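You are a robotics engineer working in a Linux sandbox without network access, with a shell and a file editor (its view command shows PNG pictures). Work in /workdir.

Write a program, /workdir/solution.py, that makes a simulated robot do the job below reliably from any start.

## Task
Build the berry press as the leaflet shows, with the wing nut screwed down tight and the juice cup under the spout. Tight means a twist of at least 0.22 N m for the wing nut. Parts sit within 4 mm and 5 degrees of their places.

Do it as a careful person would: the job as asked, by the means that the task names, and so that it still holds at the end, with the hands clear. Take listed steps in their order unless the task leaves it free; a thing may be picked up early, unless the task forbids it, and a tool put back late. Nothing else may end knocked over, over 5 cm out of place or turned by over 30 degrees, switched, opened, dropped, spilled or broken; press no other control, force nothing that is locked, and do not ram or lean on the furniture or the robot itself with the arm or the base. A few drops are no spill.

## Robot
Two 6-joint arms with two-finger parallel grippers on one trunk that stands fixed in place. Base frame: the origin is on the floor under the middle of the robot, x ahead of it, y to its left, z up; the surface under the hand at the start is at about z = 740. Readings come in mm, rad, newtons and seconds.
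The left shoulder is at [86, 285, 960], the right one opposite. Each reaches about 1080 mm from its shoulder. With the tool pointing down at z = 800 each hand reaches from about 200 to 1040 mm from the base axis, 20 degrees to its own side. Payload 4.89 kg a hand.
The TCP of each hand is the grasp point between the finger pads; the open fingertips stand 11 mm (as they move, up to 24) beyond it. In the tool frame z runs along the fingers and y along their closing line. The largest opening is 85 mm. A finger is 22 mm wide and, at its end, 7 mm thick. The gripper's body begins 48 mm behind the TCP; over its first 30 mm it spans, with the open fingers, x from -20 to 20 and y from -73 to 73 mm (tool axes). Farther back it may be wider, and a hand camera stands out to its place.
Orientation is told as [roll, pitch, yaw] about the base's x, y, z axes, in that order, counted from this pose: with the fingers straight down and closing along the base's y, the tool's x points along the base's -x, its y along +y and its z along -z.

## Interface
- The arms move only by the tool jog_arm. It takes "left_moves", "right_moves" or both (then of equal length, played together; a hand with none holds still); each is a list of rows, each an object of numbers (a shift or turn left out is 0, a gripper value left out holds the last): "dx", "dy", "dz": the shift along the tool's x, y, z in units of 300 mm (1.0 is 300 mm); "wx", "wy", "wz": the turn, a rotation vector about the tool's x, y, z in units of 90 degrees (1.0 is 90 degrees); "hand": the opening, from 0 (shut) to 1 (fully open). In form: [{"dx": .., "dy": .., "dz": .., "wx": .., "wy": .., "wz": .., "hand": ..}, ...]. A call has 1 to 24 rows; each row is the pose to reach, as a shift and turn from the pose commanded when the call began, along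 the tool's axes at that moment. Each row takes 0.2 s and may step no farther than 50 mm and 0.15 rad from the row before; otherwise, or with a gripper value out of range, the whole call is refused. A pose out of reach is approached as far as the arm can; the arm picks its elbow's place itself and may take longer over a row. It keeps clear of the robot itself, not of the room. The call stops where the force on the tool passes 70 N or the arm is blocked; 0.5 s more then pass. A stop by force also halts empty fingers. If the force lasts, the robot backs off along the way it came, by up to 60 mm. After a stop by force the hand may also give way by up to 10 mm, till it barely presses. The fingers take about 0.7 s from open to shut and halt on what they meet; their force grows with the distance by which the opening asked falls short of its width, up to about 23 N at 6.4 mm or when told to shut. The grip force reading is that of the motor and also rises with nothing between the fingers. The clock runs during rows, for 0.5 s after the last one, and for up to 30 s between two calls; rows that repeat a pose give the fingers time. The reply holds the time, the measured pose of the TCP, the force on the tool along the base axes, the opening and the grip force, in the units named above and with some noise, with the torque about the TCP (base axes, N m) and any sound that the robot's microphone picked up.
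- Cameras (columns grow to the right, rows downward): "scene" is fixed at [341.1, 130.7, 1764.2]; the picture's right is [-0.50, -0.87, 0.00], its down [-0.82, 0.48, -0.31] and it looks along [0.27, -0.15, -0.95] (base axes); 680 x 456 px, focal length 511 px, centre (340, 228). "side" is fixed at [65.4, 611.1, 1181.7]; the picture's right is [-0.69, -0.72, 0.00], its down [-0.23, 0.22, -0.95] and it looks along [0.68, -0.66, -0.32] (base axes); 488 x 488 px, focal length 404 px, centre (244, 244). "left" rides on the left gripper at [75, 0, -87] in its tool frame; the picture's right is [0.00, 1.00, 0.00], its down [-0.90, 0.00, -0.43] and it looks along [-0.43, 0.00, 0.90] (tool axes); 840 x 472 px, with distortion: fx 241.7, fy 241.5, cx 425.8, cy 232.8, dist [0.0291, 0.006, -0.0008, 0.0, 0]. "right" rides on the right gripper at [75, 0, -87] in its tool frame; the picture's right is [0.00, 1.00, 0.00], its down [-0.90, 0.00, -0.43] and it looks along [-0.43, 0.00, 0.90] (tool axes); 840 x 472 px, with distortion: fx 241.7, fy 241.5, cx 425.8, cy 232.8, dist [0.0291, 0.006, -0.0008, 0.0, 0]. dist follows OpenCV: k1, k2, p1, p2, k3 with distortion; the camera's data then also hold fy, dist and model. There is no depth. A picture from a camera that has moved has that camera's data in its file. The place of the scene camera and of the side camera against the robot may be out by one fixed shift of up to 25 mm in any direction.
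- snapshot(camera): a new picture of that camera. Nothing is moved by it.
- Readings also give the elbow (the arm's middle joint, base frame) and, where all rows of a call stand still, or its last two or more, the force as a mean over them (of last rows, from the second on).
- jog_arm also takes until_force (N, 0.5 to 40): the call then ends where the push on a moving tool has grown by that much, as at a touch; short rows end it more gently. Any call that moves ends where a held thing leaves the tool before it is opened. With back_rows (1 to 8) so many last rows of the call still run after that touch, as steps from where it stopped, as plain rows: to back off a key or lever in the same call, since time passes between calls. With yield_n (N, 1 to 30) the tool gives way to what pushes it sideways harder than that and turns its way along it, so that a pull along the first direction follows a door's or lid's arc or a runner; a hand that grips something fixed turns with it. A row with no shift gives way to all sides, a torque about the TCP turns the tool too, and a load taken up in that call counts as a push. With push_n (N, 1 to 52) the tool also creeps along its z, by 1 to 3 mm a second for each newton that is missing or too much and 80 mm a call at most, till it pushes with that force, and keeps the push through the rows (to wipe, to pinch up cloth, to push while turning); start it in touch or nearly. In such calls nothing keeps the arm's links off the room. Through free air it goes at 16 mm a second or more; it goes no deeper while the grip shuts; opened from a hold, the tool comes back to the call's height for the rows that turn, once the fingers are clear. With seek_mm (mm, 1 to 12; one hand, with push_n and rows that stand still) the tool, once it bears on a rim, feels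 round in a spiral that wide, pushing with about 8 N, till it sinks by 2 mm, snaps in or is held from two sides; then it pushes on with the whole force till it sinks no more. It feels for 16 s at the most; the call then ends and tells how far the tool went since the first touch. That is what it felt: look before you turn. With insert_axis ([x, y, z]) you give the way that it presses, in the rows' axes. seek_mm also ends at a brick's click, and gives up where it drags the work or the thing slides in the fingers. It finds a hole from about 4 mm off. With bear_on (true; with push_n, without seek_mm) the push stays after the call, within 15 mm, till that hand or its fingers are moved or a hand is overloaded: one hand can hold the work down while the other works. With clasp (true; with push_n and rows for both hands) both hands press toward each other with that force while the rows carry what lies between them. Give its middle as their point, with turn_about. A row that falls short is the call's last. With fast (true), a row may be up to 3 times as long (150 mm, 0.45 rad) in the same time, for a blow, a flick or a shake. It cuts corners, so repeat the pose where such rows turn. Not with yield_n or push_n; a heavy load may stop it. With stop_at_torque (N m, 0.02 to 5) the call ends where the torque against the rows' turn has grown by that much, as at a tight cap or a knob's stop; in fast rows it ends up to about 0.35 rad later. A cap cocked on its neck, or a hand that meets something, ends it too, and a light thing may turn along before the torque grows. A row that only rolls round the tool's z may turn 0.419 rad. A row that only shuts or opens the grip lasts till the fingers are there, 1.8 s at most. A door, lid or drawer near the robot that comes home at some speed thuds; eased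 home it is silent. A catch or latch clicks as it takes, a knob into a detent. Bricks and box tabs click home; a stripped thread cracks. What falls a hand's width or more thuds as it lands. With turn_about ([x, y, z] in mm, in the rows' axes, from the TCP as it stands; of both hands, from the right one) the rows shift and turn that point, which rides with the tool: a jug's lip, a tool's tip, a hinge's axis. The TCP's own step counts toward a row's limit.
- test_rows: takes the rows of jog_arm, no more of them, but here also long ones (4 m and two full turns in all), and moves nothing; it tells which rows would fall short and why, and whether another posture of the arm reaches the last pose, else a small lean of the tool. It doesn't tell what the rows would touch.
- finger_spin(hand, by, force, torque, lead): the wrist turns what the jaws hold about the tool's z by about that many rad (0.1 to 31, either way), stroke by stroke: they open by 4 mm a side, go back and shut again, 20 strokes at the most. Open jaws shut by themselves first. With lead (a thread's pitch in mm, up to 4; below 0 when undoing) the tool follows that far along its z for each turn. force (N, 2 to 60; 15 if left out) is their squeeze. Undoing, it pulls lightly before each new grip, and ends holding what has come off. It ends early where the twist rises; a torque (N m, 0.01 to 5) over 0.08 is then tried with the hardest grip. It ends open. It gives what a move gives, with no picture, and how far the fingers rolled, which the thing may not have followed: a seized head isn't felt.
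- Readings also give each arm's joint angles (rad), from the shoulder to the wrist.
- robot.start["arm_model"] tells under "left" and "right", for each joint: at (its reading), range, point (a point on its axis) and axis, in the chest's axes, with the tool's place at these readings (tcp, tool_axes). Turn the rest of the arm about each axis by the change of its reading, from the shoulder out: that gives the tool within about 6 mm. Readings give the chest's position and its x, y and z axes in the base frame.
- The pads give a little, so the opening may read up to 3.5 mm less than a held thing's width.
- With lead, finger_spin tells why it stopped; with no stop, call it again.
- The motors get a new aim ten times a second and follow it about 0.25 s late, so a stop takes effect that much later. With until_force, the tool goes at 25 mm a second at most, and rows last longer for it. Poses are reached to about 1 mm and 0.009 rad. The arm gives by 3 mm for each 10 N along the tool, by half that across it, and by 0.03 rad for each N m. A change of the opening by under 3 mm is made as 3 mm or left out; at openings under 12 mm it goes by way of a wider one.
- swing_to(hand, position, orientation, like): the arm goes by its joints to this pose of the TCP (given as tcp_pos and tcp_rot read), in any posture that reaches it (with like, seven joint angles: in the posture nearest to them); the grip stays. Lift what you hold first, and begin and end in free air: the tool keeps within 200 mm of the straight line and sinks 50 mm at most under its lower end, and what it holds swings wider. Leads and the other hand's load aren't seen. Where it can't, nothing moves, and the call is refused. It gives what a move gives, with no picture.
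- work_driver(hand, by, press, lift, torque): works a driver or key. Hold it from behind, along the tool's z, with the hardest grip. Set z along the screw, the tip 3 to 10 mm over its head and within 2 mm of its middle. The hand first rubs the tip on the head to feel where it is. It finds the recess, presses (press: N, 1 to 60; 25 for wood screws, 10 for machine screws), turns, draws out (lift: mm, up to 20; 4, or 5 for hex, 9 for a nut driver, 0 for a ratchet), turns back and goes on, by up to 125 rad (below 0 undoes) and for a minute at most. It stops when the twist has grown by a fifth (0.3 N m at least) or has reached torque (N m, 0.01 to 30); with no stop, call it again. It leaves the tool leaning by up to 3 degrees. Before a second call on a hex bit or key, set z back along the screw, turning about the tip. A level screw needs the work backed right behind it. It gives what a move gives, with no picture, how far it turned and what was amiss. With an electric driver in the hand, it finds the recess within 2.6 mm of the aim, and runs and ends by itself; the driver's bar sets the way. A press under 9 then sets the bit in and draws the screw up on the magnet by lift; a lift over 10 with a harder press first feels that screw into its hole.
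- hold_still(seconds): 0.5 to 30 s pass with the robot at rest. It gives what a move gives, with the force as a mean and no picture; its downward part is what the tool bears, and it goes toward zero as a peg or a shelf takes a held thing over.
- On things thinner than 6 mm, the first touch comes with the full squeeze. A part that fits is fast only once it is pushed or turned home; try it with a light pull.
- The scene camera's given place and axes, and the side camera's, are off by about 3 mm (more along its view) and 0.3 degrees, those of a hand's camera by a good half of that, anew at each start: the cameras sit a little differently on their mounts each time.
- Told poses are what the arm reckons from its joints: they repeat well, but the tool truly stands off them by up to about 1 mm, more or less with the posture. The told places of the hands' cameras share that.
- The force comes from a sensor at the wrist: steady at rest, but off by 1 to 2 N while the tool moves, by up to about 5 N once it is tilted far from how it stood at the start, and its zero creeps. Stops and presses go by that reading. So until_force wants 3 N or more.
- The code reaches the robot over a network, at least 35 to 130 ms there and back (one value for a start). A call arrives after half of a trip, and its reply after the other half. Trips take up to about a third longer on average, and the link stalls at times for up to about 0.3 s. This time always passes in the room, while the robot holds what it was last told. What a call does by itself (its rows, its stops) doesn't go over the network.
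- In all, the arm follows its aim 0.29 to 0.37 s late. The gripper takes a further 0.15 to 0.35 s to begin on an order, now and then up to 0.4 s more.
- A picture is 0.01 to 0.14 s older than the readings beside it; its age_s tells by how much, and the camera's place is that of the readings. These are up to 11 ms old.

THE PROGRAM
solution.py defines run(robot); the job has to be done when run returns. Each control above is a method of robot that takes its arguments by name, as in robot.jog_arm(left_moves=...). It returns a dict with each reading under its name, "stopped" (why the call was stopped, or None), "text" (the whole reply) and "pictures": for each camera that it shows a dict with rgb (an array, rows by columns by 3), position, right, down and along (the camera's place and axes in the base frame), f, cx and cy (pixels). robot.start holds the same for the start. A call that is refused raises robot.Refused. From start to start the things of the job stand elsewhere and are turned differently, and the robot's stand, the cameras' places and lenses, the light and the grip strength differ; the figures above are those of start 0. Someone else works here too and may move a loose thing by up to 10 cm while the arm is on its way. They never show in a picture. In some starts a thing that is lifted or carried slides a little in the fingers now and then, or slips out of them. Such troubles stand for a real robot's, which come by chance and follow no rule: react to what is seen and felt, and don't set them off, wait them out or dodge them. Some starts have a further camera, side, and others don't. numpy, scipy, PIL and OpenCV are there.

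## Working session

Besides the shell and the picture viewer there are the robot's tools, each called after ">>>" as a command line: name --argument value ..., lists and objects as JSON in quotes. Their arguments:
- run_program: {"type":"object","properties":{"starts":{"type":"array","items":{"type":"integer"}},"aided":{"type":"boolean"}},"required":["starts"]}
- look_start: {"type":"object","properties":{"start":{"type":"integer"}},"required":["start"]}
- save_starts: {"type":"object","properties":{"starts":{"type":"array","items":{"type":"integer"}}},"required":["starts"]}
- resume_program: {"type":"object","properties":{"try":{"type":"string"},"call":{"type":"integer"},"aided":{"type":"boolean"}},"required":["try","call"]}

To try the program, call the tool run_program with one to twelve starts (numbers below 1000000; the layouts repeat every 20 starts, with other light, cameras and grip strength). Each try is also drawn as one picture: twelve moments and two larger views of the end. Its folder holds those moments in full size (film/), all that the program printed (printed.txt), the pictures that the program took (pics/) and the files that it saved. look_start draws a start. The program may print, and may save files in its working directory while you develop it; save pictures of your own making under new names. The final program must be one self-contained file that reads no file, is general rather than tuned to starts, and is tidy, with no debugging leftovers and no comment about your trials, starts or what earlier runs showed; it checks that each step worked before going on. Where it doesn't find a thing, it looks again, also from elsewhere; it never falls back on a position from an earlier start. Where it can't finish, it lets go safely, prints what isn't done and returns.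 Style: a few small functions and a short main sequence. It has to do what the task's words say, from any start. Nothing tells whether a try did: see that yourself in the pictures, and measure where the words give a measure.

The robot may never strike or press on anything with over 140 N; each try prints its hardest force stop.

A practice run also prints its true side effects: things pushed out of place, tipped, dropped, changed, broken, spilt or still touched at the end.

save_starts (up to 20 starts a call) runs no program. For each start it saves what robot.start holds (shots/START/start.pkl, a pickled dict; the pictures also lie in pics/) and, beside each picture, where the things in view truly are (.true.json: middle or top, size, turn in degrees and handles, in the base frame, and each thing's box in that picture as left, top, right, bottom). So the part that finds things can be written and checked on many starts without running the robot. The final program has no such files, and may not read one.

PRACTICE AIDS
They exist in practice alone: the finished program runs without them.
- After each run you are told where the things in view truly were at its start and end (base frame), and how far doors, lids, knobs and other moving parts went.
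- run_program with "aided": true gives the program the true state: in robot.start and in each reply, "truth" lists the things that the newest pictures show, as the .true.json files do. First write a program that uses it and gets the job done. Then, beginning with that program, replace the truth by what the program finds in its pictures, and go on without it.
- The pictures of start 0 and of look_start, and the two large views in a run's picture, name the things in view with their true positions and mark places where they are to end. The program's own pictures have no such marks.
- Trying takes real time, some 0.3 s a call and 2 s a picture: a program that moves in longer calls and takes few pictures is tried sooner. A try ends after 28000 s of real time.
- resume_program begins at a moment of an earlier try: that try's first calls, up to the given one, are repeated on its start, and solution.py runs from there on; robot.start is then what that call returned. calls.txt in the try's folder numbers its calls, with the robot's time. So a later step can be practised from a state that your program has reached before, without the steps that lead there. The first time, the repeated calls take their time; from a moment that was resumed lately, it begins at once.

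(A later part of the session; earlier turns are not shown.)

```bash
cd /workdir; head -c 29000 src/d_job.py
```

```text
# ---------------------------------------------------------------- the bench

class Bench:
    """The two arms, and what is known of the things on the table."""

    def __init__(self, robot):
        self.left, self.right = Arm(robot, "left"), Arm(robot, "right")
        self.arm = self.left  # the one at work
        self.press = self.rack = None
        self.sockets = list(SOCKETS)  # those of the rack that still hold a stave
        self.bodies = [cylinder(6, FLOOR, ROD_TOP)]  # what stands on the press and hides it
        self.vacated = []  # flat places that parts were taken from
        self.tight = False

    def place(self, x, y, z):
        """A point by its offset from the rod and its height over the table."""
        return np.array([self.press[0, 3] + x, self.press[1, 3] + y, TABLE + z])

    def park(self, arm):
        home = frame((480, 540 * arm.side, CLEAR + 30))
        if apart(arm.pose, home) > 10:
            arm.rise(CLEAR)
            arm.move(home)

    def use(self, arm):
        self.park(self.right if arm is self.left else self.left)
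        self.arm = arm

    def travel(self, goal, opening=None, within=3.0):
        """Takes the working hand up, across and down; over the rod, if the way leads near it."""
        arm = self.arm
        near = gap(self.press[:2, 3], arm.pose[:2, 3], goal[:2, 3])[0] < 190
        height = max(CLEAR if near else 890, min(arm.pose[2, 3], goal[2, 3]))
        if arm.origin is not None:
            height = max(height, CLEAR - 25 - (arm.load[2, 3] if near else 150))
        arm.rise(height)
        over = shifted(goal, max(height - goal[2, 3], 0) * UP)
        if over[2, 3] > goal[2, 3] + 1:
            arm.move(over, opening=opening)
        arm.move(goal, opening=opening, within=within)

    def hide_press(self, view, pose):
        view.hide(apply(pose, cylinder(95, 74, 76)), TABLE + 50)
        for body in self.bodies:
            view.hide(apply(pose, body))

    def track_press(self, view):
        """Fits the press anew in this view."""
        cover = view.cover
        self.hide_press(view, self.press)
        pose = best_fit(view, press_shape, [fit([view], press_shape, self.press)], 0.5)
        if pose is None:
            view.cover = cover
            pose = find_press(view)
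            if pose is not None:
                self.press = pose
            raise Trouble("the press is not where it was")
        self.press = pose

    def overlooks(self):
        """Views of the press from above, each from another side."""
        arm = self.arm
        for turn in (0, 0.9, -0.9):
            if turn or apart(arm.pose, self.press) > 80:
                self.travel(upright(self.place(0, 0, CLEAR - TABLE), arm.bearing(self.press) + turn))
            arm.rise(CLEAR)
            view = arm.look()
            self.track_press(view)
            yield view


def gap(point, start, end):
    """How near a straight way comes to a point, and where."""
    way = end - start
    nearest = start + way * np.clip((point - start) @ way / max(way @ way, 1e-9), 0, 1)
    return norm(nearest - point), nearest


def survey_press(bench):
    """Finds the press, and learns from it how each hand's camera sits on its mount."""
    bench.use(bench.left)
    for x, y in ((680, 170), (780, 100), (600, 300), (560, 0), (800, 330)):
        bench.left.rise(CLEAR)
        bench.left.move(frame((x, y, CLEAR + 50)), opening=85)
        bench.press = find_press(bench.left.look())
        if bench.press is not None:
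            break
    else:
        raise Trouble("the press is not in sight")
    for arm in (bench.left, bench.right):
        bench.use(arm)
        views = []
        for turn, back, z in ((0, 60, 350), (1.1, 30, 285), (-1.1, 30, 285), (-0.1, 20, 285)):
            yaw = arm.bearing(bench.press) + turn
            bench.travel(upright(bench.place(-back * np.cos(yaw), -back * np.sin(yaw), z), yaw), 85)
            views.append(arm.look())
            bench.hide_press(views[-1], bench.press)
        turns = [bench.press @ upright((0, 0, 0), k * np.pi / 6) for k in range(12)]
        turns = [slide(views[0], press_shape, pose, 6) for pose in turns]
        guess = max(turns, key=lambda pose: sum(quality(view, press_shape, pose) for view in views))
        bench.press = fit(views, press_shape, guess, reaches=(5, 4, 3, 2, 1.5, 1.2), calibrate=True)
        if min(quality(view, press_shape, bench.press) for view in views) < 0.5:
            raise Trouble("the views of the press do not agree")


# ---------------------------------------------------------------- taking a part

def grip_on(kind, pitch):
    """The hand's pose on a part, in the part's frame, when the hand leans back by the pitch."""
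    tip, sin, cos = fingertip(kind.width), np.sin(pitch), np.cos(pitch)
    return frame(((9 - tip) * sin, -61 * (kind is HOOP), kind.clear + tip * cos + 8 * sin), (0, -pitch, 0))


def jaw_opening(kind):
    return kind.width + (26 if kind is HOOP else 18)


def hand_points(kind):
    """Points on the outside of the open gripper and its camera, the fingertips first."""
    half, tip = jaw_opening(kind) / 2, fingertip(kind.width)
    rims = [(9, half, -tip), (9, half + 10, -tip), (11, half + 15, 22 - tip), (12, half + 30, 49 - tip), (40, 70, 70)]
    points = [(x * a, y * b, z) for x, y, z in rims for a in (-1, 0, 1) for b in (-1, 1)]
    return np.array(points + list(product((-100, -55), (-25, 25), (65,))))


def crowding(view, points, obstacles):
    """How deep these points would reach into the obstacles, the tray or the table."""
    depth = sum(np.minimum(radius + 6 - norm(points[:, :2] - pose[:2, 3], axis=1), pose[2, 3] + height + 4 - points[:, 2])
                .clip(0).sum() for pose, radius, height in obstacles)
    red, green, _ = sample(view.image, view.project(points * (1, 1, 0) + (TABLE + 6) * UP)).T ** 2
    return depth + (np.where(red > 1.08 * green, TRAY, TABLE) + 1 - points[:, 2]).clip(0).sum()


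def grips(arm, kind, pose, pitches):
    """The hand poses on the part that the arm reaches, each with how awkward it is."""
    turns = np.arange(0, 2 * np.pi, np.pi / 12)
    if kind is NUT:
        turns = turns[abs(wrap(turns, np.pi)) < 0.55]
    for turn, pitch in product(turns, pitches):
        hand = pose @ upright((0, 0, 0), turn) @ grip_on(kind, pitch)
        if arm.reaches(hand) and arm.reaches(shifted(hand, 60 * UP)):
            yield hand, 25 * pitch + 3 * abs(yaw_of(hand) - yaw_of(arm.pose)) + 12 * (kind is NUT) * abs(wrap(turn, np.pi))


def parts_in_view(bench):
    view = bench.arm.look()
    bench.hide_press(view, bench.press)
    view.hide(apply(bench.press, cylinder(95, 74, ROD_TOP)))
    return view, find_parts(view)


def locate(bench, kind):
    """Looks for a loose part of this kind: over the tray first, then all round the press.

    A second view from aside tells a real part from its drawing on the leaflet.
    """
    spots = [(-55, -420), (105, -420), (-55, -270), (105, -270), (-55, -560), (105, -560), (-130, -100)]
    spots = [(x, y, 285) for x, y in spots + [(-100, 120), (100, 150), (-100, 330), (100, 330)]]
    spots += [(x, y, 200) for y in (-300, -450, -600) for x in (-120, 0, 105)]
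    for x, y, z in spots:
        bench.use(bench.right if y < 0 else bench.left)
        bench.travel(frame(bench.place(x, y, z)), 85)
        view, parts = parts_in_view(bench)
        poses = [pose for found, pose in parts if found is kind]
        if poses:
            bench.travel(frame(bench.place(x - 20, y + np.copysign(70, poses[0][1, 3] - view.tool[1, 3]), z)))
            views = [view, bench.arm.look()]
            for pose in (settle(views, kind, pose) for pose in poses):
                if min(likeness(view, kind, pose) for view in views) > 0.6:
                    return pose
    raise Trouble(f"no {kind.name} is in sight")


def pick(bench, kind, pose, pitches):
    """Takes up the part seen at this pose, looking ever closer in case it is moved."""
    arm = bench.arm
    yaw = arm.bearing(pose)
    z = 900 if apart(pose, bench.press) > 250 else CLEAR
    bench.travel(upright((*pose[:2, 3], z), yaw) @ frame((45, 0, 0)), 85)
    overhead, parts = parts_in_view(bench)
    pose = min((at for found, at in parts if found is kind), key=lambda at: apart(at, pose), default=pose)
    obstacles = [(at, found.radius, found.height) for found, at in parts if apart(at, pose) > 15]
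    obstacles += [(bench.press, 100, 80), (bench.press, 72, ROD_TOP + 20)]
    for look in range(2):
        options = grips(arm, kind, pose, pitches)
        options = [(cost + crowding(overhead, apply(hand, hand_points(kind)), obstacles), hand) for hand, cost in options]
        if not options:
            raise Trouble(f"the {kind.name} is out of reach")
        hand = min(options, key=lambda option: option[0])[1]
        arm.move(shifted(hand, (58 - kind.clear) * pose[:3, 2]), opening=jaw_opening(kind), within=1.0)
        if look == 0:
            pose = find_again([overhead, arm.look()], kind, pose)
    if arm.feel(hand, 5):
        arm.move(shifted(arm.pose, 1.5 * UP))
    now = find_again([arm.look()], kind, pose)
    if apart(now, pose) > 5:
        raise Trouble(f"the {kind.name} has moved")
    arm.take(pose, kind.width)
    if norm(tilt_of(pose)) < 0.01 and kind.radius > 40:
        bench.vacated.append(pose)
    if apart(pose, bench.press) < 128 + kind.radius:  # out from under the spout or the rim
        arm.move(shifted(arm.pose, 3 * UP))
        arm.feel(shifted(arm.pose, 25 * (pose - bench.press)[:3, 3] * (1, 1, 0) / apart(pose, bench.press)), 5)
    arm.move(shifted(arm.pose, 25 * pose[:3, 2]), arm.holding(apply(arm.held, (0, 0, 45)), yaw_of(arm.pose)))


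def set_down(bench, hand):
    """Lowers the load at this pose of the hand until it stands, and lets it go."""
    arm = bench.arm
    bench.travel(shifted(hand, 35 * UP), within=0.7)
    arm.feel(shifted(hand, -2 * UP), 4)
    arm.release(min(arm.width + 16, 85))
    arm.move(shifted(arm.pose, 50 * UP))


def fetch(bench, kind, at, heading):
    """Gets a part into a hand that reaches this place; heading gives an arm's yaw there.

    What only the right hand reaches is first set down nearer, if only the left one can deliver it.
    """
    pose = locate(bench, kind)
    choice = PITCHES[2:] if kind is CUP else PITCHES
    for ferried in (False, True):
        for arm in (bench.right, bench.left):
            pitches = [p for p in choice if arm.reaches(arm.holding(at, heading(arm), inv(grip_on(kind, p))))]
            if norm(pose[:2, 3] - arm.base[:2]) < 960 + 80 * (arm is bench.right) and any(grips(arm, kind, pose, pitches)):
                bench.use(arm)
                return pick(bench, kind, pose, pitches)
        if ferried or not bench.vacated:
            raise Trouble(f"neither hand can take the {kind.name} to its place")
        bench.use(bench.right)
        pick(bench, kind, pose, PITCHES)
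        pose = bench.vacated[0]
        set_down(bench, bench.right.holding(pose[:3, 3], 0))


# ---------------------------------------------------------------- fitting a part

def check_load(bench, kind):
    """Sees, in one picture, how the part lies in the fingers and where the press stands."""
    arm, shape = bench.arm, part_shape(kind)
    view = arm.look()
    pads = arm.pose @ frame((0, 0, -15))
    rolls = np.arange(-0.05, 0.26, 0.05) if kind is HOOP else [0]
    slips = [np.r_[-drop * UP, arm.pose[:3, :2] @ (-roll, pitch)]
             for drop, roll, pitch in product(range(-2, 13, 2), rolls, np.arange(-0.15, 0.16, 0.05))]
    guesses = [nudged(pads, slip) @ inv(pads) @ arm.held for slip in slips]
    guess = max(guesses, key=lambda p: quality(view, shape, p, 0.15) - 0.3 * norm(tilt_of(p)))
    pose = best_fit(view, shape, [fit([view], shape, guess, (1.5, 1.5, 1.5, 0.03, 0.03, 0.05 * (kind is NUT)))], 0.4)
    if pose is not None:
        arm.load = inv(arm.pose) @ pose
    if kind is not HOOP:
        arm.load[1, 3] = 0
        view.hide(apply(arm.held, cylinder(kind.radius + 1, 0, kind.height)))
    else:
        for piece in hoop_pieces(0):
            view.hide(apply(arm.held, piece))
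    bench.track_press(view)


def feed(arm, at, yaw, rim, end, force):
    """Lowers the load past a rim to the end height; where it lands on the rim, tries a little aside."""
    rings = [(0, 0)] + [(r, a) for r, count in ((1.4, 6), (2.8, 10)) for a in np.arange(count) * 2 * np.pi / count]
    for radius, way in rings:
        x, y = at[0] + radius * np.cos(way), at[1] + radius * np.sin(way)
        arm.move(arm.holding((x, y, max(rim + 5, arm.held[2, 3])), yaw), within=0.8)
        touched = arm.feel(arm.holding((x, y, end), yaw), force)
        if not touched or arm.held[2, 3] < rim - 4:
            return
        arm.move(shifted(arm.pose, 5 * UP))
    raise Trouble("the part does not go in")


def stack(bench, kind, seat):
    """Brings a round part down over the rod, to its seat or as far as the hand can follow it."""
    rim = TABLE + (STAVE_TOP if kind is HOOP else ROD_TOP)
    fetch(bench, kind, bench.place(0, 0, ROD_TOP + 8), lambda arm: arm.bearing(bench.press))
    arm = bench.arm
    yaw = arm.bearing(bench.press)
    bench.travel(arm.holding(bench.place(0, 0, ROD_TOP + 30), yaw))
    check_load(bench, kind)
    start = arm.holding(bench.place(0, 0, rim - TABLE + 8), yaw)
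    arm.move(start)
    lowest = LOWEST - (start[2, 3] - rim - 8)
    feed(arm, bench.press[:2, 3], yaw, rim, max(TABLE + seat - 1, lowest), 5)
    arm.release(kind.width + 17)


def see_seated(view, kind, goal):
    """Tells whether the part is seen to sit on the rod at this goal."""
    view.hide(apply(goal, cylinder(6.5, kind.rings[0][1], TABLE + ROD_TOP + 1 - goal[2, 3])))
    shape = part_shape(kind) if kind is NUT else lambda eye: ring_outline(kind)
    turns = np.arange(-0.32, 0.33, 0.08) if kind is NUT else [0]
    guesses = [goal @ upright(rise * UP, turn) for rise, turn in product(range(-4, 13, 2), turns)]
    guess = max(guesses, key=lambda pose: quality(view, shape, pose, 0.15))
    pose = best_fit(view, shape, [fit([view], shape, guess, (1, 1, 2, 0.03, 0.03, 0.05 * (kind is NUT)))], 0.42 if kind is NUT else 0.46)
    return (pose is not None and apart(pose, goal) < 3 and abs(pose - goal)[2, 3] < 4 + kind.radius / 15
            and norm(tilt_of(pose)) < 0.08)


def stacked(bench, kind, seat):
    for view in bench.overlooks():
        if see_seated(view, kind, upright(bench.place(0, 0, seat), yaw_of(bench.arm.parted))):
            bench.bodies += hoop_pieces(seat) if kind is HOOP else [cylinder(kind.foot + 1, seat, seat + kind.rings[0][1])]
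            return True
    return False


# ---------------------------------------------------------------- the staves

def pocket(number):
    """A stave's pose in this pocket of the press, counted from the spout."""
    return upright((0, 0, 0), number * np.pi / 6) @ upright((POCKET_RADIUS, 0, STAVE_TOP - STAVE[2]), np.pi / 2)


def locate_rack(bench):
    for x, y in ((30, 230), (-80, 300), (110, 300), (30, 420)):
        bench.travel(frame(bench.place(x, y, CLEAR - TABLE + 30)), 85)
        bench.rack = find_rack(bench.arm.look(), bench.sockets)
        if bench.rack is not None:
            return
    raise Trouble("the rack is not in sight")


def take_stave(bench):
    arm = bench.arm
    if not bench.sockets:
        raise Trouble("no stave is left in the rack")
    if bench.rack is None:
        locate_rack(bench)
    socket, grip = frame((*bench.sockets[0], 0)), frame((0, 0, STAVE[2] + 8))
    bench.travel(bench.rack @ socket @ grip @ frame((0, 0, 28)), 28)
    view, shape = arm.look(), rack_shape(bench.sockets)
    bench.rack = best_fit(view, shape, [fit([view], shape, bench.rack, (2, 2, 0, 0, 0, 0.01))], 0.35)
    if bench.rack is None:
        raise Trouble("the rack has moved")
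    stave = see_stave(view, bench.rack @ socket, 4, 0.3)
    stave = bench.rack @ socket if stave is None else stave  # where the picture is unclear, the jaws will tell
    arm.move(stave @ grip @ frame((0, 0, 24)), within=1.0)
    if arm.feel(stave @ grip, 5):
        raise Trouble("the fingers met something beside the stave")
    bench.sockets.pop(0)
    arm.take(stave, STAVE[1])
    arm.load = frame((arm.load[0, 3], 0, arm.load[2, 3]), (0, Rotation.from_matrix(arm.load[:3, :3]).as_rotvec()[1], 0))


def carry_round(bench, goal, yaw, radius):
    """Carries a stave low, outside the ring of pockets, to the side of the press where its goal lies."""
    arm, here = bench.arm, bench.arm.held
    low, high = TRAY + 40, TABLE + FLOOR + 18
    first = np.arctan2(*(here - bench.press)[1::-1, 3])
    sweep = wrap(np.arctan2(*(goal - bench.press)[1::-1, 3]) - first)
    way = [(*here[:2, 3], low), (here[0, 3], bench.press[1, 3] + 140, low)] if here[1, 3] > bench.press[1, 3] + 165 else []
    way += [(*(way[-1][:2] if way else here[:2, 3]), high)]
    arm.move(arm.holding(way[0], yaw_of(arm.pose)))
    goals = [arm.holding(at, yaw_of(arm.pose)) for at in way[1:]]
    for share in np.linspace(0, 1, int(abs(sweep) / 0.3) + 2):
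        angle = first + share * sweep
        at = bench.place(radius * np.cos(angle), radius * np.sin(angle), high - TABLE)
        goals.append(arm.holding(at, yaw_of(arm.pose) + share * (yaw - yaw_of(arm.pose))))
    arm.move(*goals)


def sink_stave(arm, at, yaw):
    """Lowers the stave into its pocket, stirring it if it catches in the funnel; tells whether it is in."""
    rim = TABLE + FLOOR
    arm.move(arm.holding((*at, rim + 18), yaw), within=0.9)
    end = arm.holding((*at, LOWEST + arm.load[2, 3]), yaw)
    if arm.feel(end, 5) and arm.held[2, 3] > rim - 6:
        caught = arm.held[2, 3]
        stir = [np.r_[min(a, 2.5) * np.cos(a), min(a, 2.5) * np.sin(a), -4, 0, 0, 0] for a in np.arange(1, 19) * np.pi / 6]
        arm.jog(stir + [np.r_[0, 0, -4, 0, 0, 0]] * 2)
        if caught - arm.held[2, 3] < 2.5:
            if abs(caught - rim) < 7:
                arm.load = arm.load @ frame((0, 0, rim - 0.5 - arm.held[2, 3]))
            return False
        arm.feel(shifted(arm.pose, (LOWEST - arm.pose[2, 3]) * UP), 6)
    return arm.held[2, 3] < rim - 4.5


def set_stave(bench, number):
    """Takes a stave from the rack, carries it round the press and stands it in a pocket."""
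    bench.use(bench.left)
    take_stave(bench)
    arm, outside = bench.arm, pocket(number) @ frame((0, -22, 40))
    yaw = wrap(yaw_of(bench.press @ outside), np.pi)
    carry_round(bench, bench.press @ outside, yaw, POCKET_RADIUS + 22)
    for attempt in range(8):
        view = arm.look()
        arm.load = inv(arm.pose) @ see_held_stave(view, arm.held)
        view.hide(apply(arm.held, box(STAVE + 2)))
        bench.track_press(view)
        goal = bench.press @ pocket(number)
        aside = 1.3 * (attempt > 1) * np.array([np.cos(2.4 * attempt), np.sin(2.4 * attempt)])
        if sink_stave(arm, goal[:2, 3] + aside, yaw + wrap(yaw_of(goal) - yaw, np.pi)):
            return arm.release(18)
        arm.move(shifted(arm.pose, 24 * UP))
        arm.move(arm.holding((bench.press @ outside)[:3, 3], yaw))
    raise Trouble("the stave does not go in")


def stave_set(bench, number):
    for view in bench.overlooks():
        goal = bench.press @ pocket(number)
        pose = see_stave(view, goal, 8, 0.55)
        if pose is not None and apart(pose, goal) < 3.5:
            bench.bodies.append(apply(pocket(number) @ frame((0, 0, 22)), box(STAVE + (2, 2, -22))))
            return True
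    return False


# ---------------------------------------------------------------- the nut and the cup

def screw_down(bench):
    """Turns the nut by half turns until it bears on the washer, then draws it tight."""
    arm = bench.left
    arm.parted = bench.arm.parted
    bench.use(arm)
    next(bench.overlooks())
    last = arm.bearing(bench.press) - np.pi / 2
    yaw = last + (yaw_of(arm.parted) - last - 0.2) % np.pi + 0.2
    hub = bench.place(0, 0, SEAT_NUT + 28.5)
    arm.move(upright((*hub[:2], CLEAR), yaw), opening=85)
    for stroke in range(20):
        arm.move(upright(hub, yaw), within=0.7)
        zero = arm.twist
        arm.grip(0)
        if abs(arm.width - NUT.width) > 4:
            arm.release(85)
            raise Trouble("the jaws did not close on the hub of the nut")
        turn = np.linspace(0, last - yaw, int((yaw - last) / 0.26) + 2)[1:]
        if arm.jog([np.r_[0, 0, 0, 0, 0, angle] for angle in turn], push_n=3, stop_at_torque=0.12):
            break
        arm.release(85)
        arm.jog([np.r_[0, 0, 0, 0, 0, angle] for angle in np.linspace(0, np.pi, 10)[1:]])
        yaw = last + np.pi
    for _ in range(40):
        if abs(arm.twist - zero) >= TIGHT:
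            bench.tight = True
            break
        arm.jog([np.r_[0, 0, 0, 0, 0, -0.03]] * 2)
    arm.release(85)


def screwed_down(bench):
    return bench.tight and stacked(bench, NUT, SEAT_NUT)


def set_cup(bench):
    """Slides the cup in under the spout."""
    def heading(arm):
        inward = yaw_of(bench.press @ upright((0, 0, 0), np.pi))
        return np.clip(arm.bearing(bench.press), inward - 0.4, inward + 0.4)

    def hand(distance, z):
        return bench.arm.holding(apply(bench.press, (distance, 0, z)), heading(bench.arm))

    fetch(bench, CUP, apply(bench.press, (CUP_DISTANCE + 21, 0, 60)), heading)
    arm = bench.arm
    bench.travel(hand(CUP_DISTANCE + 40, 130))
    check_load(bench, CUP)
    arm.move(hand(CUP_DISTANCE + 22, 40), within=0.7)
    for distance, z in ((22, 15), (13, 9.5), (0, 8)):
        if arm.feel(hand(CUP_DISTANCE + distance, z), 4):
            arm.move(hand(CUP_DISTANCE + 22, 16))
            raise Trouble("the cup met something on its way in")
    arm.move(hand(CUP_DISTANCE, 8), within=0.5)
    arm.feel(hand(CUP_DISTANCE, TONGUE - 3), 3, 2)
    arm.release(72)
    arm.move(shifted(arm.pose, bench.press[:3, :3] @ (12, 0, 50)))
    arm.move(shifted(arm.pose, bench.press[:3, :3] @ (25, 0, 70)))


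def cup_set(bench):
    arm = bench.arm
    goal = bench.press @ frame((CUP_DISTANCE, 0, TONGUE))
    if apart(arm.pose, goal) > 60:
        bench.travel(upright(apply(goal, (40, 0, 160)), arm.bearing(goal)))
    view, shape = arm.look(), part_shape(CUP)
    bench.track_press(view)
    goal = bench.press @ frame((CUP_DISTANCE, 0, TONGUE))
    pose = best_fit(view, shape, [fit([view], shape, slide(view, shape, goal, 8))], 0.45)
    return pose is not None and apart(pose, goal) < 3.5


# ---------------------------------------------------------------- the job

def let_go(bench):
    """Puts back what the working hand still holds."""
    if bench.arm.origin is not None:
        set_down(bench, bench.arm.origin)


def achieve(bench, do, done, *arguments):
    """Makes several attempts at a step, and tells whether it is then seen to be done."""
    for _ in range(ATTEMPTS):
        try:
            try:
                do(bench, *arguments)
            except Trouble as trouble:
                print(f"Trouble: {trouble}")
                let_go(bench)
            if done(bench, *arguments):
                return True
        except Trouble as trouble:
            print(f"Trouble: {trouble}")
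    return False


def run(robot):
    bench = Bench(robot)
    steps = [("finding the press", survey_press, lambda bench: bench.press is not None)]
    steps += [("pressing board", stack, stacked, BOARD, FLOOR)]
    steps += [(f"stave {k + 1}", set_stave, stave_set, n) for k, n in enumerate((6, 5, 7, 4, 8, 3, 9, 2, 10, 1, 11, 0))]
    steps += [("hoop", stack, stacked, HOOP, SEAT_HOOP)]
    steps += [(f"spacer {k + 1}", stack, stacked, SPACER, FLOOR + BOARD.height + k * SPACER.height) for k in range(3)]
    steps += [("washer", stack, stacked, WASHER, SEAT_NUT - WASHER.height),
              ("wing nut", stack, stacked, NUT, SEAT_NUT + 10),
              ("tightening the nut", screw_down, screwed_down),
              ("juice cup", set_cup, cup_set)]
    while steps and achieve(bench, *steps[0][1:]):
        steps.pop(0)
    for arm in (bench.left, bench.right):
        bench.park(arm)
    print("Not done: " + ", ".join(step[0] for step in steps) if steps else "The press is built.")
```

```bash
cd /workdir; cat src/z_dev.py; cat x_exp.py; cat t_lib.py; cat t8.py; cat t10.py; cat t_mock.py; ls runs | tail -30; ls
```

```text
# ======== dev wrapper ========
import pickle as _pk, time as _time, traceback as _tb
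_N = []; _T = []; _V = []; _S = {'n': 0, 't': 0, 'truth': None, 'depth': 0}
_print = print
def _flush(): open('notes.txt', 'w').write('\n'.join(_N) + '\n')
def note(*a): _N.append('%4d %6.1f ' % (_S['n'], _S['t']) + '  ' * _S['depth'] + ' '.join(map(str, a))); _flush()
def print(*a): note('PRINT', *a); _print('%.0f' % _S['t'], *a)
def _f(x):
    if isinstance(x, np.ndarray) and x.shape == (4, 4):
        return '[%.1f %.1f %.1f y%.3f t%.3f,%.3f]' % (*x[:3, 3], yaw_of(x), *tilt_of(x)[:2])
    if isinstance(x, Kind): return x.name
    if isinstance(x, View): return 'v%d' % x.n
    if isinstance(x, Arm): return x.name
    if isinstance(x, Bench) or callable(x): return ''
    if isinstance(x, (list, tuple)): return '(' + ' '.join(map(_f, x)) + ')'
    if isinstance(x, np.ndarray): return str(x.round(2).tolist()) if x.size < 8 else 'arr'
    if isinstance(x, float): return '%.3f' % x
    return str(x)
class _Proxy:
    def __init__(s, r): s.r = r; s.start = r.start; s.Refused = r.Refused
    def __getattr__(s, k):
        def call(**kw):
            r = getattr(s.r, k)(**kw); _S['n'] += 1; _S['t'] = r.get('time', _S['t'])
            if r.get('truth'): _S['truth'] = r['truth']
            _T.append({a: b for a, b in r.items() if a != 'pictures'})
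            if k != 'snapshot':
                n = 'left' if 'left_moves' in kw else 'right'
                extra = ' / '.join(l[:70] for l in r['text'].split('\n') if l.startswith(('heard', 'stopped', 'row', 'fell')))
                if extra: note('!', n, r[n + '_tcp_pos'], 'F', r[n + '_wrist_force'], 'w', r[n + '_grip_width'], extra)
            return r
        return call
def _trace(owner, name, after=None, enter=False):
    fn = owner[name] if isinstance(owner, dict) else getattr(owner, name)
    def w(*a, **k):
        if enter: note('>', name, *map(_f, a)); _S['depth'] += 1
        try: r = fn(*a, **k)
        finally: _S['depth'] -= enter
        if after: after(r, *a, **k)
        return r
    owner.__setitem__(name, w) if isinstance(owner, dict) else setattr(owner, name, w)
def _true(name, pose):
    ts = [t for t in _S['truth'] or [] if t['name'].startswith(name[:4])]
    if not ts: return ''
    t = min(ts, key=lambda t: norm(np.array(t['centre'][:2]) - pose[:2, 3]))
    return 'TRUE %s t%s' % (t['centre'], t['tilt'])
def _look(v, arm):
    v.n = _S['n']; _V.append(dict(n=v.n, arm=arm.name, pose=arm.pose, width=arm.width, mount=arm.mount, load=arm.load))
def _best(r, view, shape, poses, least):
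    q = max([(quality(view, shape, p, .15), i) for i, p in enumerate(poses)], default=(0, None))
    note('fit', _f(view), shape.__name__[:6], '%.2f' % q[0], 'OK' if r is not None else 'NO', '' if q[1] is None else _f(poses[q[1]]))
_G = globals()
_trace(Arm, 'look', _look)
_trace(_G, 'best_fit', _best)
_trace(_G, 'find_parts', lambda r, v: note('parts', _f(v), *['%s%s %.2f' % (k.name[:4], _f(p), likeness(v, k, p)) for k, p in r]))
_trace(_G, 'find_again', lambda r, vs, k, p: note('again', _f(vs), _f(r), '%.2f' % likeness(vs[-1], k, r), _true(k.name, r)))
_trace(_G, 'survey_press', lambda r, b: note('mounts', _f(b.left.mount), _f(b.right.mount), _f(b.press)))
_trace(_G, 'check_load', lambda r, b, k: note('load', _f(b.arm.load), _f(b.arm.pose @ b.arm.load), _true(k.name, b.arm.pose)))
_trace(Arm, 'take', lambda r, arm, p, w: note('take', _f(arm.pose), 'w', arm.width, 'load', _f(arm.load)))
_trace(Arm, 'release', lambda r, arm, o: note('release', _f(arm.pose)))
_trace(_G, 'achieve', lambda r, *a: note('=' * 8, r), enter=True)
_run = run
def run(robot):
    t0 = _time.time()
    try: _run(_Proxy(robot))
    except Exception: note(_tb.format_exc()); _print(_tb.format_exc()[-600:])
    finally: _pk.dump(_T, open('trace.pkl', 'wb')); _pk.dump(_V, open('views.pkl', 'wb')); _print('sim', _S['t'], 'real', round(_time.time() - t0))

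_D = {'k': None}
def _dropper(robot):
    jog = robot.jog_arm
    def call(**kw):
        key = 'left_moves' if 'left_moves' in kw else 'right_moves'
        if _D['k'] is not None:
            rows = kw[key]
            if _D['k'] < len(rows) - 1:
                k = _D['k']; _D['k'] = None
                kw[key] = rows[:k] + [dict(r, hand=_D['open']) for r in rows[k:k + 4]]
                r = jog(**kw); r['stopped'] = 'the held thing left the tool'
                return r
            _D['k'] -= len(rows)
        return jog(**kw)
    robot.jog_arm = call
def _run(robot):
    _dropper(robot)
    bench = Bench(robot)
    survey_press(bench)
    rng = np.random.default_rng(int(bench.press[0, 3] * 100))
    achieve(bench, stack, stacked, BOARD, FLOOR)
    for kind, times in ((HOOP, 2), (SPACER, 4), (NUT, 4), (WASHER, 2), (CUP, 3), (SPACER, 4)):
        pose = None
        for t in range(times):
            try:
                if pose is None: pose = locate(bench, kind)
                bench.use(bench.right); arm = bench.right
                pick(bench, kind, pose, PITCHES[2:] if kind is CUP else PITCHES[:3])
                goal = bench.place(-30, -125 - kind.radius, ROD_TOP + 30)
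                goal = pose[:3, 3] * (1, 1, 0) + (goal - pose[:3, 3]) * (1, 1, 0) * rng.uniform(0.1, 1) + goal[2] * UP
                arm.rise(CLEAR)
                rows = len(arm.path([arm.holding(goal, arm.bearing(bench.press))], 26, 2))
                _D.update(k=max(rows - 2, 0), open=min(kind.width + 14, 85) / 85)
                bench.travel(arm.holding(goal, arm.bearing(bench.press)))
                _D['k'] = None; arm.release(85)
            except Trouble as e:
                print(e)
                if 'slipped' not in str(e):
                    let_go(bench); pose = None
                    if 'in sight' in str(e): break
                    continue
            _D['k'] = None
            drop = arm.parted
            bench.travel(frame((min(drop[0, 3] + 45, 900), drop[1, 3], 960 if apart(drop, bench.press) > 250 else CLEAR)), 85)
            view, parts = parts_in_view(bench)
            pose = min((p for k, p in parts if k is kind and apart(p, drop) < 70), key=lambda p: apart(p, drop), default=None)
            note('DROP', kind.name, _f(drop), _f(view), 'FOUND' if pose is not None else 'ODD', _f(pose))
            if pose is None:
                for dx, dy in ((20, 70), (20, -70)):
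                    bench.travel(frame((min(drop[0, 3] + dx, 900), drop[1, 3] + dy, arm.pose[2, 3]))); note('   more', _f(arm.look()))
                if kind is not SPACER: break
import sys,time,pickle,glob; sys.path.insert(0,'/workdir')
for f in sorted(glob.glob('/workdir/src/[a-f]_*.py')): exec(open(f).read())
from vt import grid
class FA:
    def __init__(s,p):
        s.pose=frame(p['tcp'][0],Rotation.from_matrix(p['tcp'][1]@np.diag([-1.,1,-1])).as_rotvec()); s.width=p.get('width',85); s.mount=np.eye(4)
def mk(p): return View(p,FA(p))
def draw(v,items,s=2,box=None):
    im=cv2.resize(v.lens['rgb'][...,::-1],None,fx=s,fy=s,interpolation=cv2.INTER_CUBIC)
    for shape,pose,txt in items:
        st=v.outline(shape,pose)[0]
        if len(st):
            for q in (v.project(apply(pose,st[:,0]))+.5)*s-.5: cv2.circle(im,tuple(np.round(q).astype(int)),1 if s>1.9 else 0,(255,255,0),-1)
        q=v.project(pose[:3,3])*s; cv2.putText(im,txt,(int(q[0])-15,int(q[1])),0,.4,(255,255,255))
    return im if box is None else im[int(box[1]*s):int(box[3]*s),int(box[0]*s):int(box[2]*s)]
import json
from PIL import Image
class VA:
    def __init__(s,d): s.pose,s.width,s.mount,s.load=d['pose'],d['width'],d['mount'],d['load']
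_VS={}
def view(run,n):
    if run not in _VS: _VS[run]={d['n']:dict(d,f=f[:-4]) for d,f in zip(pickle.load(open(f'runs/{run}/views.pkl','rb')),[f for f in sorted(glob.glob(f'runs/{run}/pics/*.png'),key=lambda f:int(f.split('/')[-1].split('_')[0])) if '/000_' not in f])}
    d=_VS[run][n]; f=d['f']; p=json.load(open(f+'.json')); p['rgb']=np.array(Image.open(f+'.png').convert('RGB'))
    return View(p,VA(d))
def fp(x): return None if x is None else '[%.1f %.1f %.1f y%.3f t%.3f,%.3f]' % (*x[:3, 3], yaw_of(x), *tilt_of(x)[:2])
def raw(run,n,s=1,box=None): return draw(view(run,n),[],s,box)
exec(open('t_lib.py').read())
def crop(run,n,items,c,h=60,s=3,size=400):
    v=view(run,n); c=v.project(np.array(c,float)); x,y=int(np.clip(c[0]-h,0,840-2*h)),int(np.clip(c[1]-h,0,472-2*h))
    return cv2.resize(draw(v,items,s,(x,y,x+2*h,y+2*h)),(size,size),interpolation=cv2.INTER_AREA if 2*h*s>size else cv2.INTER_CUBIC)
if __name__=='__main__':
    N=part_shape(NUT)
    r='021_start23'
    a=[crop(r,397,[],(619,127,975),70),crop(r,397,[(N,upright((619.4,127.1,961.6),-.615),'')],(619,127,975),70),crop(r,411,[],(619,127,975),70),crop(r,502,[(N,upright((618,126.8,953.5),.252),'')],(619,127,975),70)]
    r='021_start10'
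    b=[crop(r,136,[],(546.7,374.3,850),50),crop(r,194,[(stave_shape,upright((618.9,422.2,752),-.023),'')],(618.9,422.2,850),50),crop(r,141,[(stave_shape,upright((634,185.5,802),2.253),'')],(634,185,900),50),crop(r,197,[(stave_shape,upright((545,136.2,802),-1.4),'')],(545,136,900),50)]
    r='021_start19'; H=part_shape(HOOP)
    c=[cv2.resize(draw(view(r,n),[(H,frame((884.3,-79.3,752)),'')],2),(800,450)) for n in(263,266)]
    cv2.imwrite('v/a.png',np.vstack([np.hstack(a),np.hstack(b),np.hstack(c)]))
exec(open('t_lib.py').read())
import re
def P(s):
    a=s.strip('[]').split(); t=[float(x) for x in a[4][1:].split(',')]
    return frame([float(x) for x in a[:3]],(*t,0))@upright((0,0,0),float(a[3][1:]))
PAT=r'(\[[-0-9. ]+ y[-0-9.]+ t[-0-9.,]+\])'
if __name__=='__main__':
  for run in [r.split('/')[-1] for r in sorted(glob.glob('runs/021_*'))]:
    L=open(f'runs/{run}/notes.txt').read().split('\n'); rack=None; socks=list(SOCKETS); o=[]; pk=[]; nut=[]; press=None
    for i,l in enumerate(L):
        m=re.search(r'fit v(\d+) (\S+) ([-0-9.]+) (OK|NO) '+PAT,l)
        if 'release' in l: rel=P(re.search(PAT,l).group(1))
        if ' load [' in l and 'take' not in l: load=P(re.search(PAT,l).group(1))
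        if not m: continue
        p=P(m.group(5)); n=int(m.group(1))
        if m.group(2)=='press_': press=p
        if m.group(2)=='<lambd' and p[2,3]==752: rack=p
        if m.group(2)=='stave_' and p[2,3]==752:
            v=view(run,n); sh=rack_shape(socks); r=fit([v],sh,rack); e=r@frame((*socks[0],0)); s=see_stave(v,e,4,0)
            e0=rack@frame((*socks[0],0))
            o.append('%.2f/%.2f(%.0f,%.0f)'%(quality(v,sh,r,.15),quality(v,stave_shape,s,.15),*(s-e)[:2,3]))
            socks=socks[1:]+(socks[:1] if m.group(4)=='NO' else [])
        if m.group(2)=='stave_' and p[2,3]==802:
            v=view(run,n); c=v.colour(apply(p,rectangle(7,2,110,4,2)[:,0])); pk.append('%s%s:%.2f,%.2f'%(m.group(3),'' if m.group(4)=='OK' else '!',c[0]/c[1],c[1]/c[2]))
        if m.group(2)=='shape' and 955<p[2,3]<970 and m.group(4)=='OK': nut.append('%s dyaw %.2f'%(m.group(3),wrap(yaw_of(p)-yaw_of(rel@load),np.pi)))
    print(run[4:],*o); print('    ',*pk); print('    ',nut)
"""kinematic dry run with perfect vision: catches code errors, row limits, reach and rod clearance"""
exec(open('t_lib.py').read())
from truth import truth
class Mock:
    class Refused(Exception): pass
    def __init__(s,i):
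        s.start=pickle.load(open(f'shots/{i}/start.pkl','rb')); T=truth(i); s.t=0; s.calls=0; s.pics=0; s.worst=(99,None)
        s.pose={n:frame(s.start[n+'_tcp_pos']) for n in('left','right')}; s.w={'left':85,'right':85}; s.tw=0; s.rolls=0
        s.press=upright((*T['rod'],740),T['yaw']); s.rack=upright((*np.mean([t['centre'][:2] for t in T['staves']],0),752))
        rng=np.random.default_rng(i); P=[[HOOP,frame((*T['hoop']['centre'][:2],752))],[BOARD,frame((*T['pressing']['centre'][:2],752))]]
        for k in(SPACER,SPACER,SPACER,WASHER,NUT,CUP):
            while True:
                p=upright((T['rod'][0]+rng.uniform(-170,120),T['rod'][1]-rng.uniform(290,560),752),rng.uniform(-3,3))
                if all(apart(p,q)>k.radius+o.radius+15 for o,q in P): break
            P.append([k,p])
        s.parts=P; s.held=None
    def reply(s):
        r={'stopped':None,'time':s.t}
        for n,p in s.pose.items():
            r[n+'_tcp_pos']=p[:3,3].round(1); r[n+'_tcp_rot']=Rotation.from_matrix(p[:3,:3]).as_euler('xyz').round(3); r[n+'_grip_width']=s.w[n]; r[n+'_ft_torque']=[0,0,s.tw]
        return r
    def jog_arm(s,left_moves=None,right_moves=None,**k):
        n='left' if left_moves else 'right'; rows=left_moves or right_moves; assert len(rows)<=24
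        p0=prev=s.pose[n]; arm=getattr(B,n); stop=None
        for r in rows:
            v=np.array([r[a] for a in('dx','dy','dz','wx','wy','wz')])*[-300,300,-300,-np.pi/2,np.pi/2,-np.pi/2]; p=p0@frame(v[:3],v[3:]); h=inv(prev)@p
            assert norm(h[:3,3])<50 and (angle_of(h)<.15 or (not v[:5].any() and angle_of(h)<.419)),(norm(h[:3,3]),angle_of(h))
            assert arm.stretch(p)<813,arm.stretch(p); assert abs(wrap(yaw_of(p)-arm.bearing(p)))<2.8
            if 'hand' in r:
                assert 0<=r['hand']<=1
                if r['hand']>0:
                    s.w[n]=r['hand']*85
                    if s.held is not None and s.held[2]==n:
                        s.held[0][1]=p@s.held[1]; s.held[0][1][2,3]=752 if apart(s.held[0][1],s.press)>170 else 900; s.held=None
                else:
                    near=[q for q in s.parts if apart(q[1],p)<(70 if q[0] is HOOP else 15) and abs(q[1][2,3]-p[2,3])<60]
                    s.w[n]=near[0][0].width if near else 25 if p[2,3]>960 else 10
                    if near: s.held=(near[0],inv(p)@near[0][1],n)
            for a in np.linspace(0,1,6):
                q=shifted(p,(prev[:3,3]-p[:3,3])*a); w=s.w[n]/2; t=fingertip(s.w[n])
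                pts=apply(q,[(x,sg*y,z) for x in(-11,0,11) for sg in(-1,1) for y,z in((w,-t),(w+8,-t),(w+15,22-t))]+[(x,y,65) for x in(-100,-55) for y in(-25,0,25)])
                d=np.maximum(norm(pts[:,:2]-s.press[:2,3],axis=1)-6,pts[:,2]-976).min()
                if d<s.worst[0] and s.w[n]!=25: s.worst=(round(d,1),STEP[0])
            prev=p
        s.pose[n]=p; s.t+=.2*len(rows)+.65+(1 if len(rows)==1 else 0); s.calls+=1
        if 'stop_at_torque' in k:
            s.rolls+=1
            if s.rolls>12: stop='torque'
        elif s.rolls>12 and not k and len(rows)==2 and abs(rows[0]['wz'])>.01 and rows[0]['dz']==0: s.tw+=.04
        return {**s.reply(),'stopped':stop}
class V:
    def __init__(s,arm): s.arm=arm; s.cover=None; s.tool=arm.pose; R.pics+=1; R.t+=.4
    def hide(s,*a): pass
Arm.look=lambda arm:V(arm)
def fit(views,shape,pose,*a,**k): return pose
def slide(view,shape,pose,*a): return pose
def quality(view,shape,pose,*a):
    if shape is press_shape: return 1-abs(wrap(yaw_of(pose)-yaw_of(R.press)))
    return 1-(0.001*abs(pose[2,3]-WANT[0]) if WANT[0] else 0)
WANT=[0]
def find_press(v): return R.press
def find_rack(v,s): return R.rack
def find_parts(v): return [(k,p) for k,p in R.parts if p[2,3]<800 and abs(p[0,3]-v.tool[0,3]+40)<130 and abs(p[1,3]-v.tool[1,3])<250]
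def find_again(vs,k,p): return p
def check_load(b,k): R.pics+=1
def see_held_stave(v,p): return p
def settle(vs,k,p): return p
def likeness(v,k,p): return 1
_cr=crowding
def crowding(view,points,obstacles): return 0
_st=stacked
def stacked(b,k,seat): WANT[0]=740+seat; r=_st(b,k,seat); WANT[0]=0; return r
_B=Bench
def Bench(r):
    global B; B=_B(r); return B
_ach=achieve; STEP=[0]
def achieve(b,do,*a): STEP[0]=do.__name__+str([getattr(x,'name',x) for x in a[1:]]); return _ach(b,do,*a)
for i in map(int,sys.argv[1:]):
    R=Mock(i); t0=time.time(); run(R); print(i,'sim %.0f calls %d pics %d cpu %.1f'%(R.t,R.calls,R.pics,time.time()-t0),R.worst)
020_start4
020_start5
020_start6
020_start7
020_start8
020_start9
021_start1
021_start10
021_start17
021_start18
021_start19
021_start22
021_start23
021_start24
021_start26
021_start29
021_start31
021_start8
022_start0
022_start11
022_start13
022_start14
022_start15
022_start2
022_start3
022_start4
022_start5
022_start6
022_start7
022_start9
body.py
build.sh
left0.pkl
lib0.py
lib1.py
lib2.py
lib3.py
meas.py
pics
right0.pkl
runs
shots
solution.py
src
src_017
src_021
start0
t1.py
t10.py
t11.py
t12.py
t2.py
t3.py
t4.py
t5.py
t6.py
t7.py
t8.py
t9.py
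t_dims.py
t_lib.py
t_mock.py
t_parts.py
tr.py
truth.py
v
vt.py
x_drop.py
x_exp.py
x_feed.py
```

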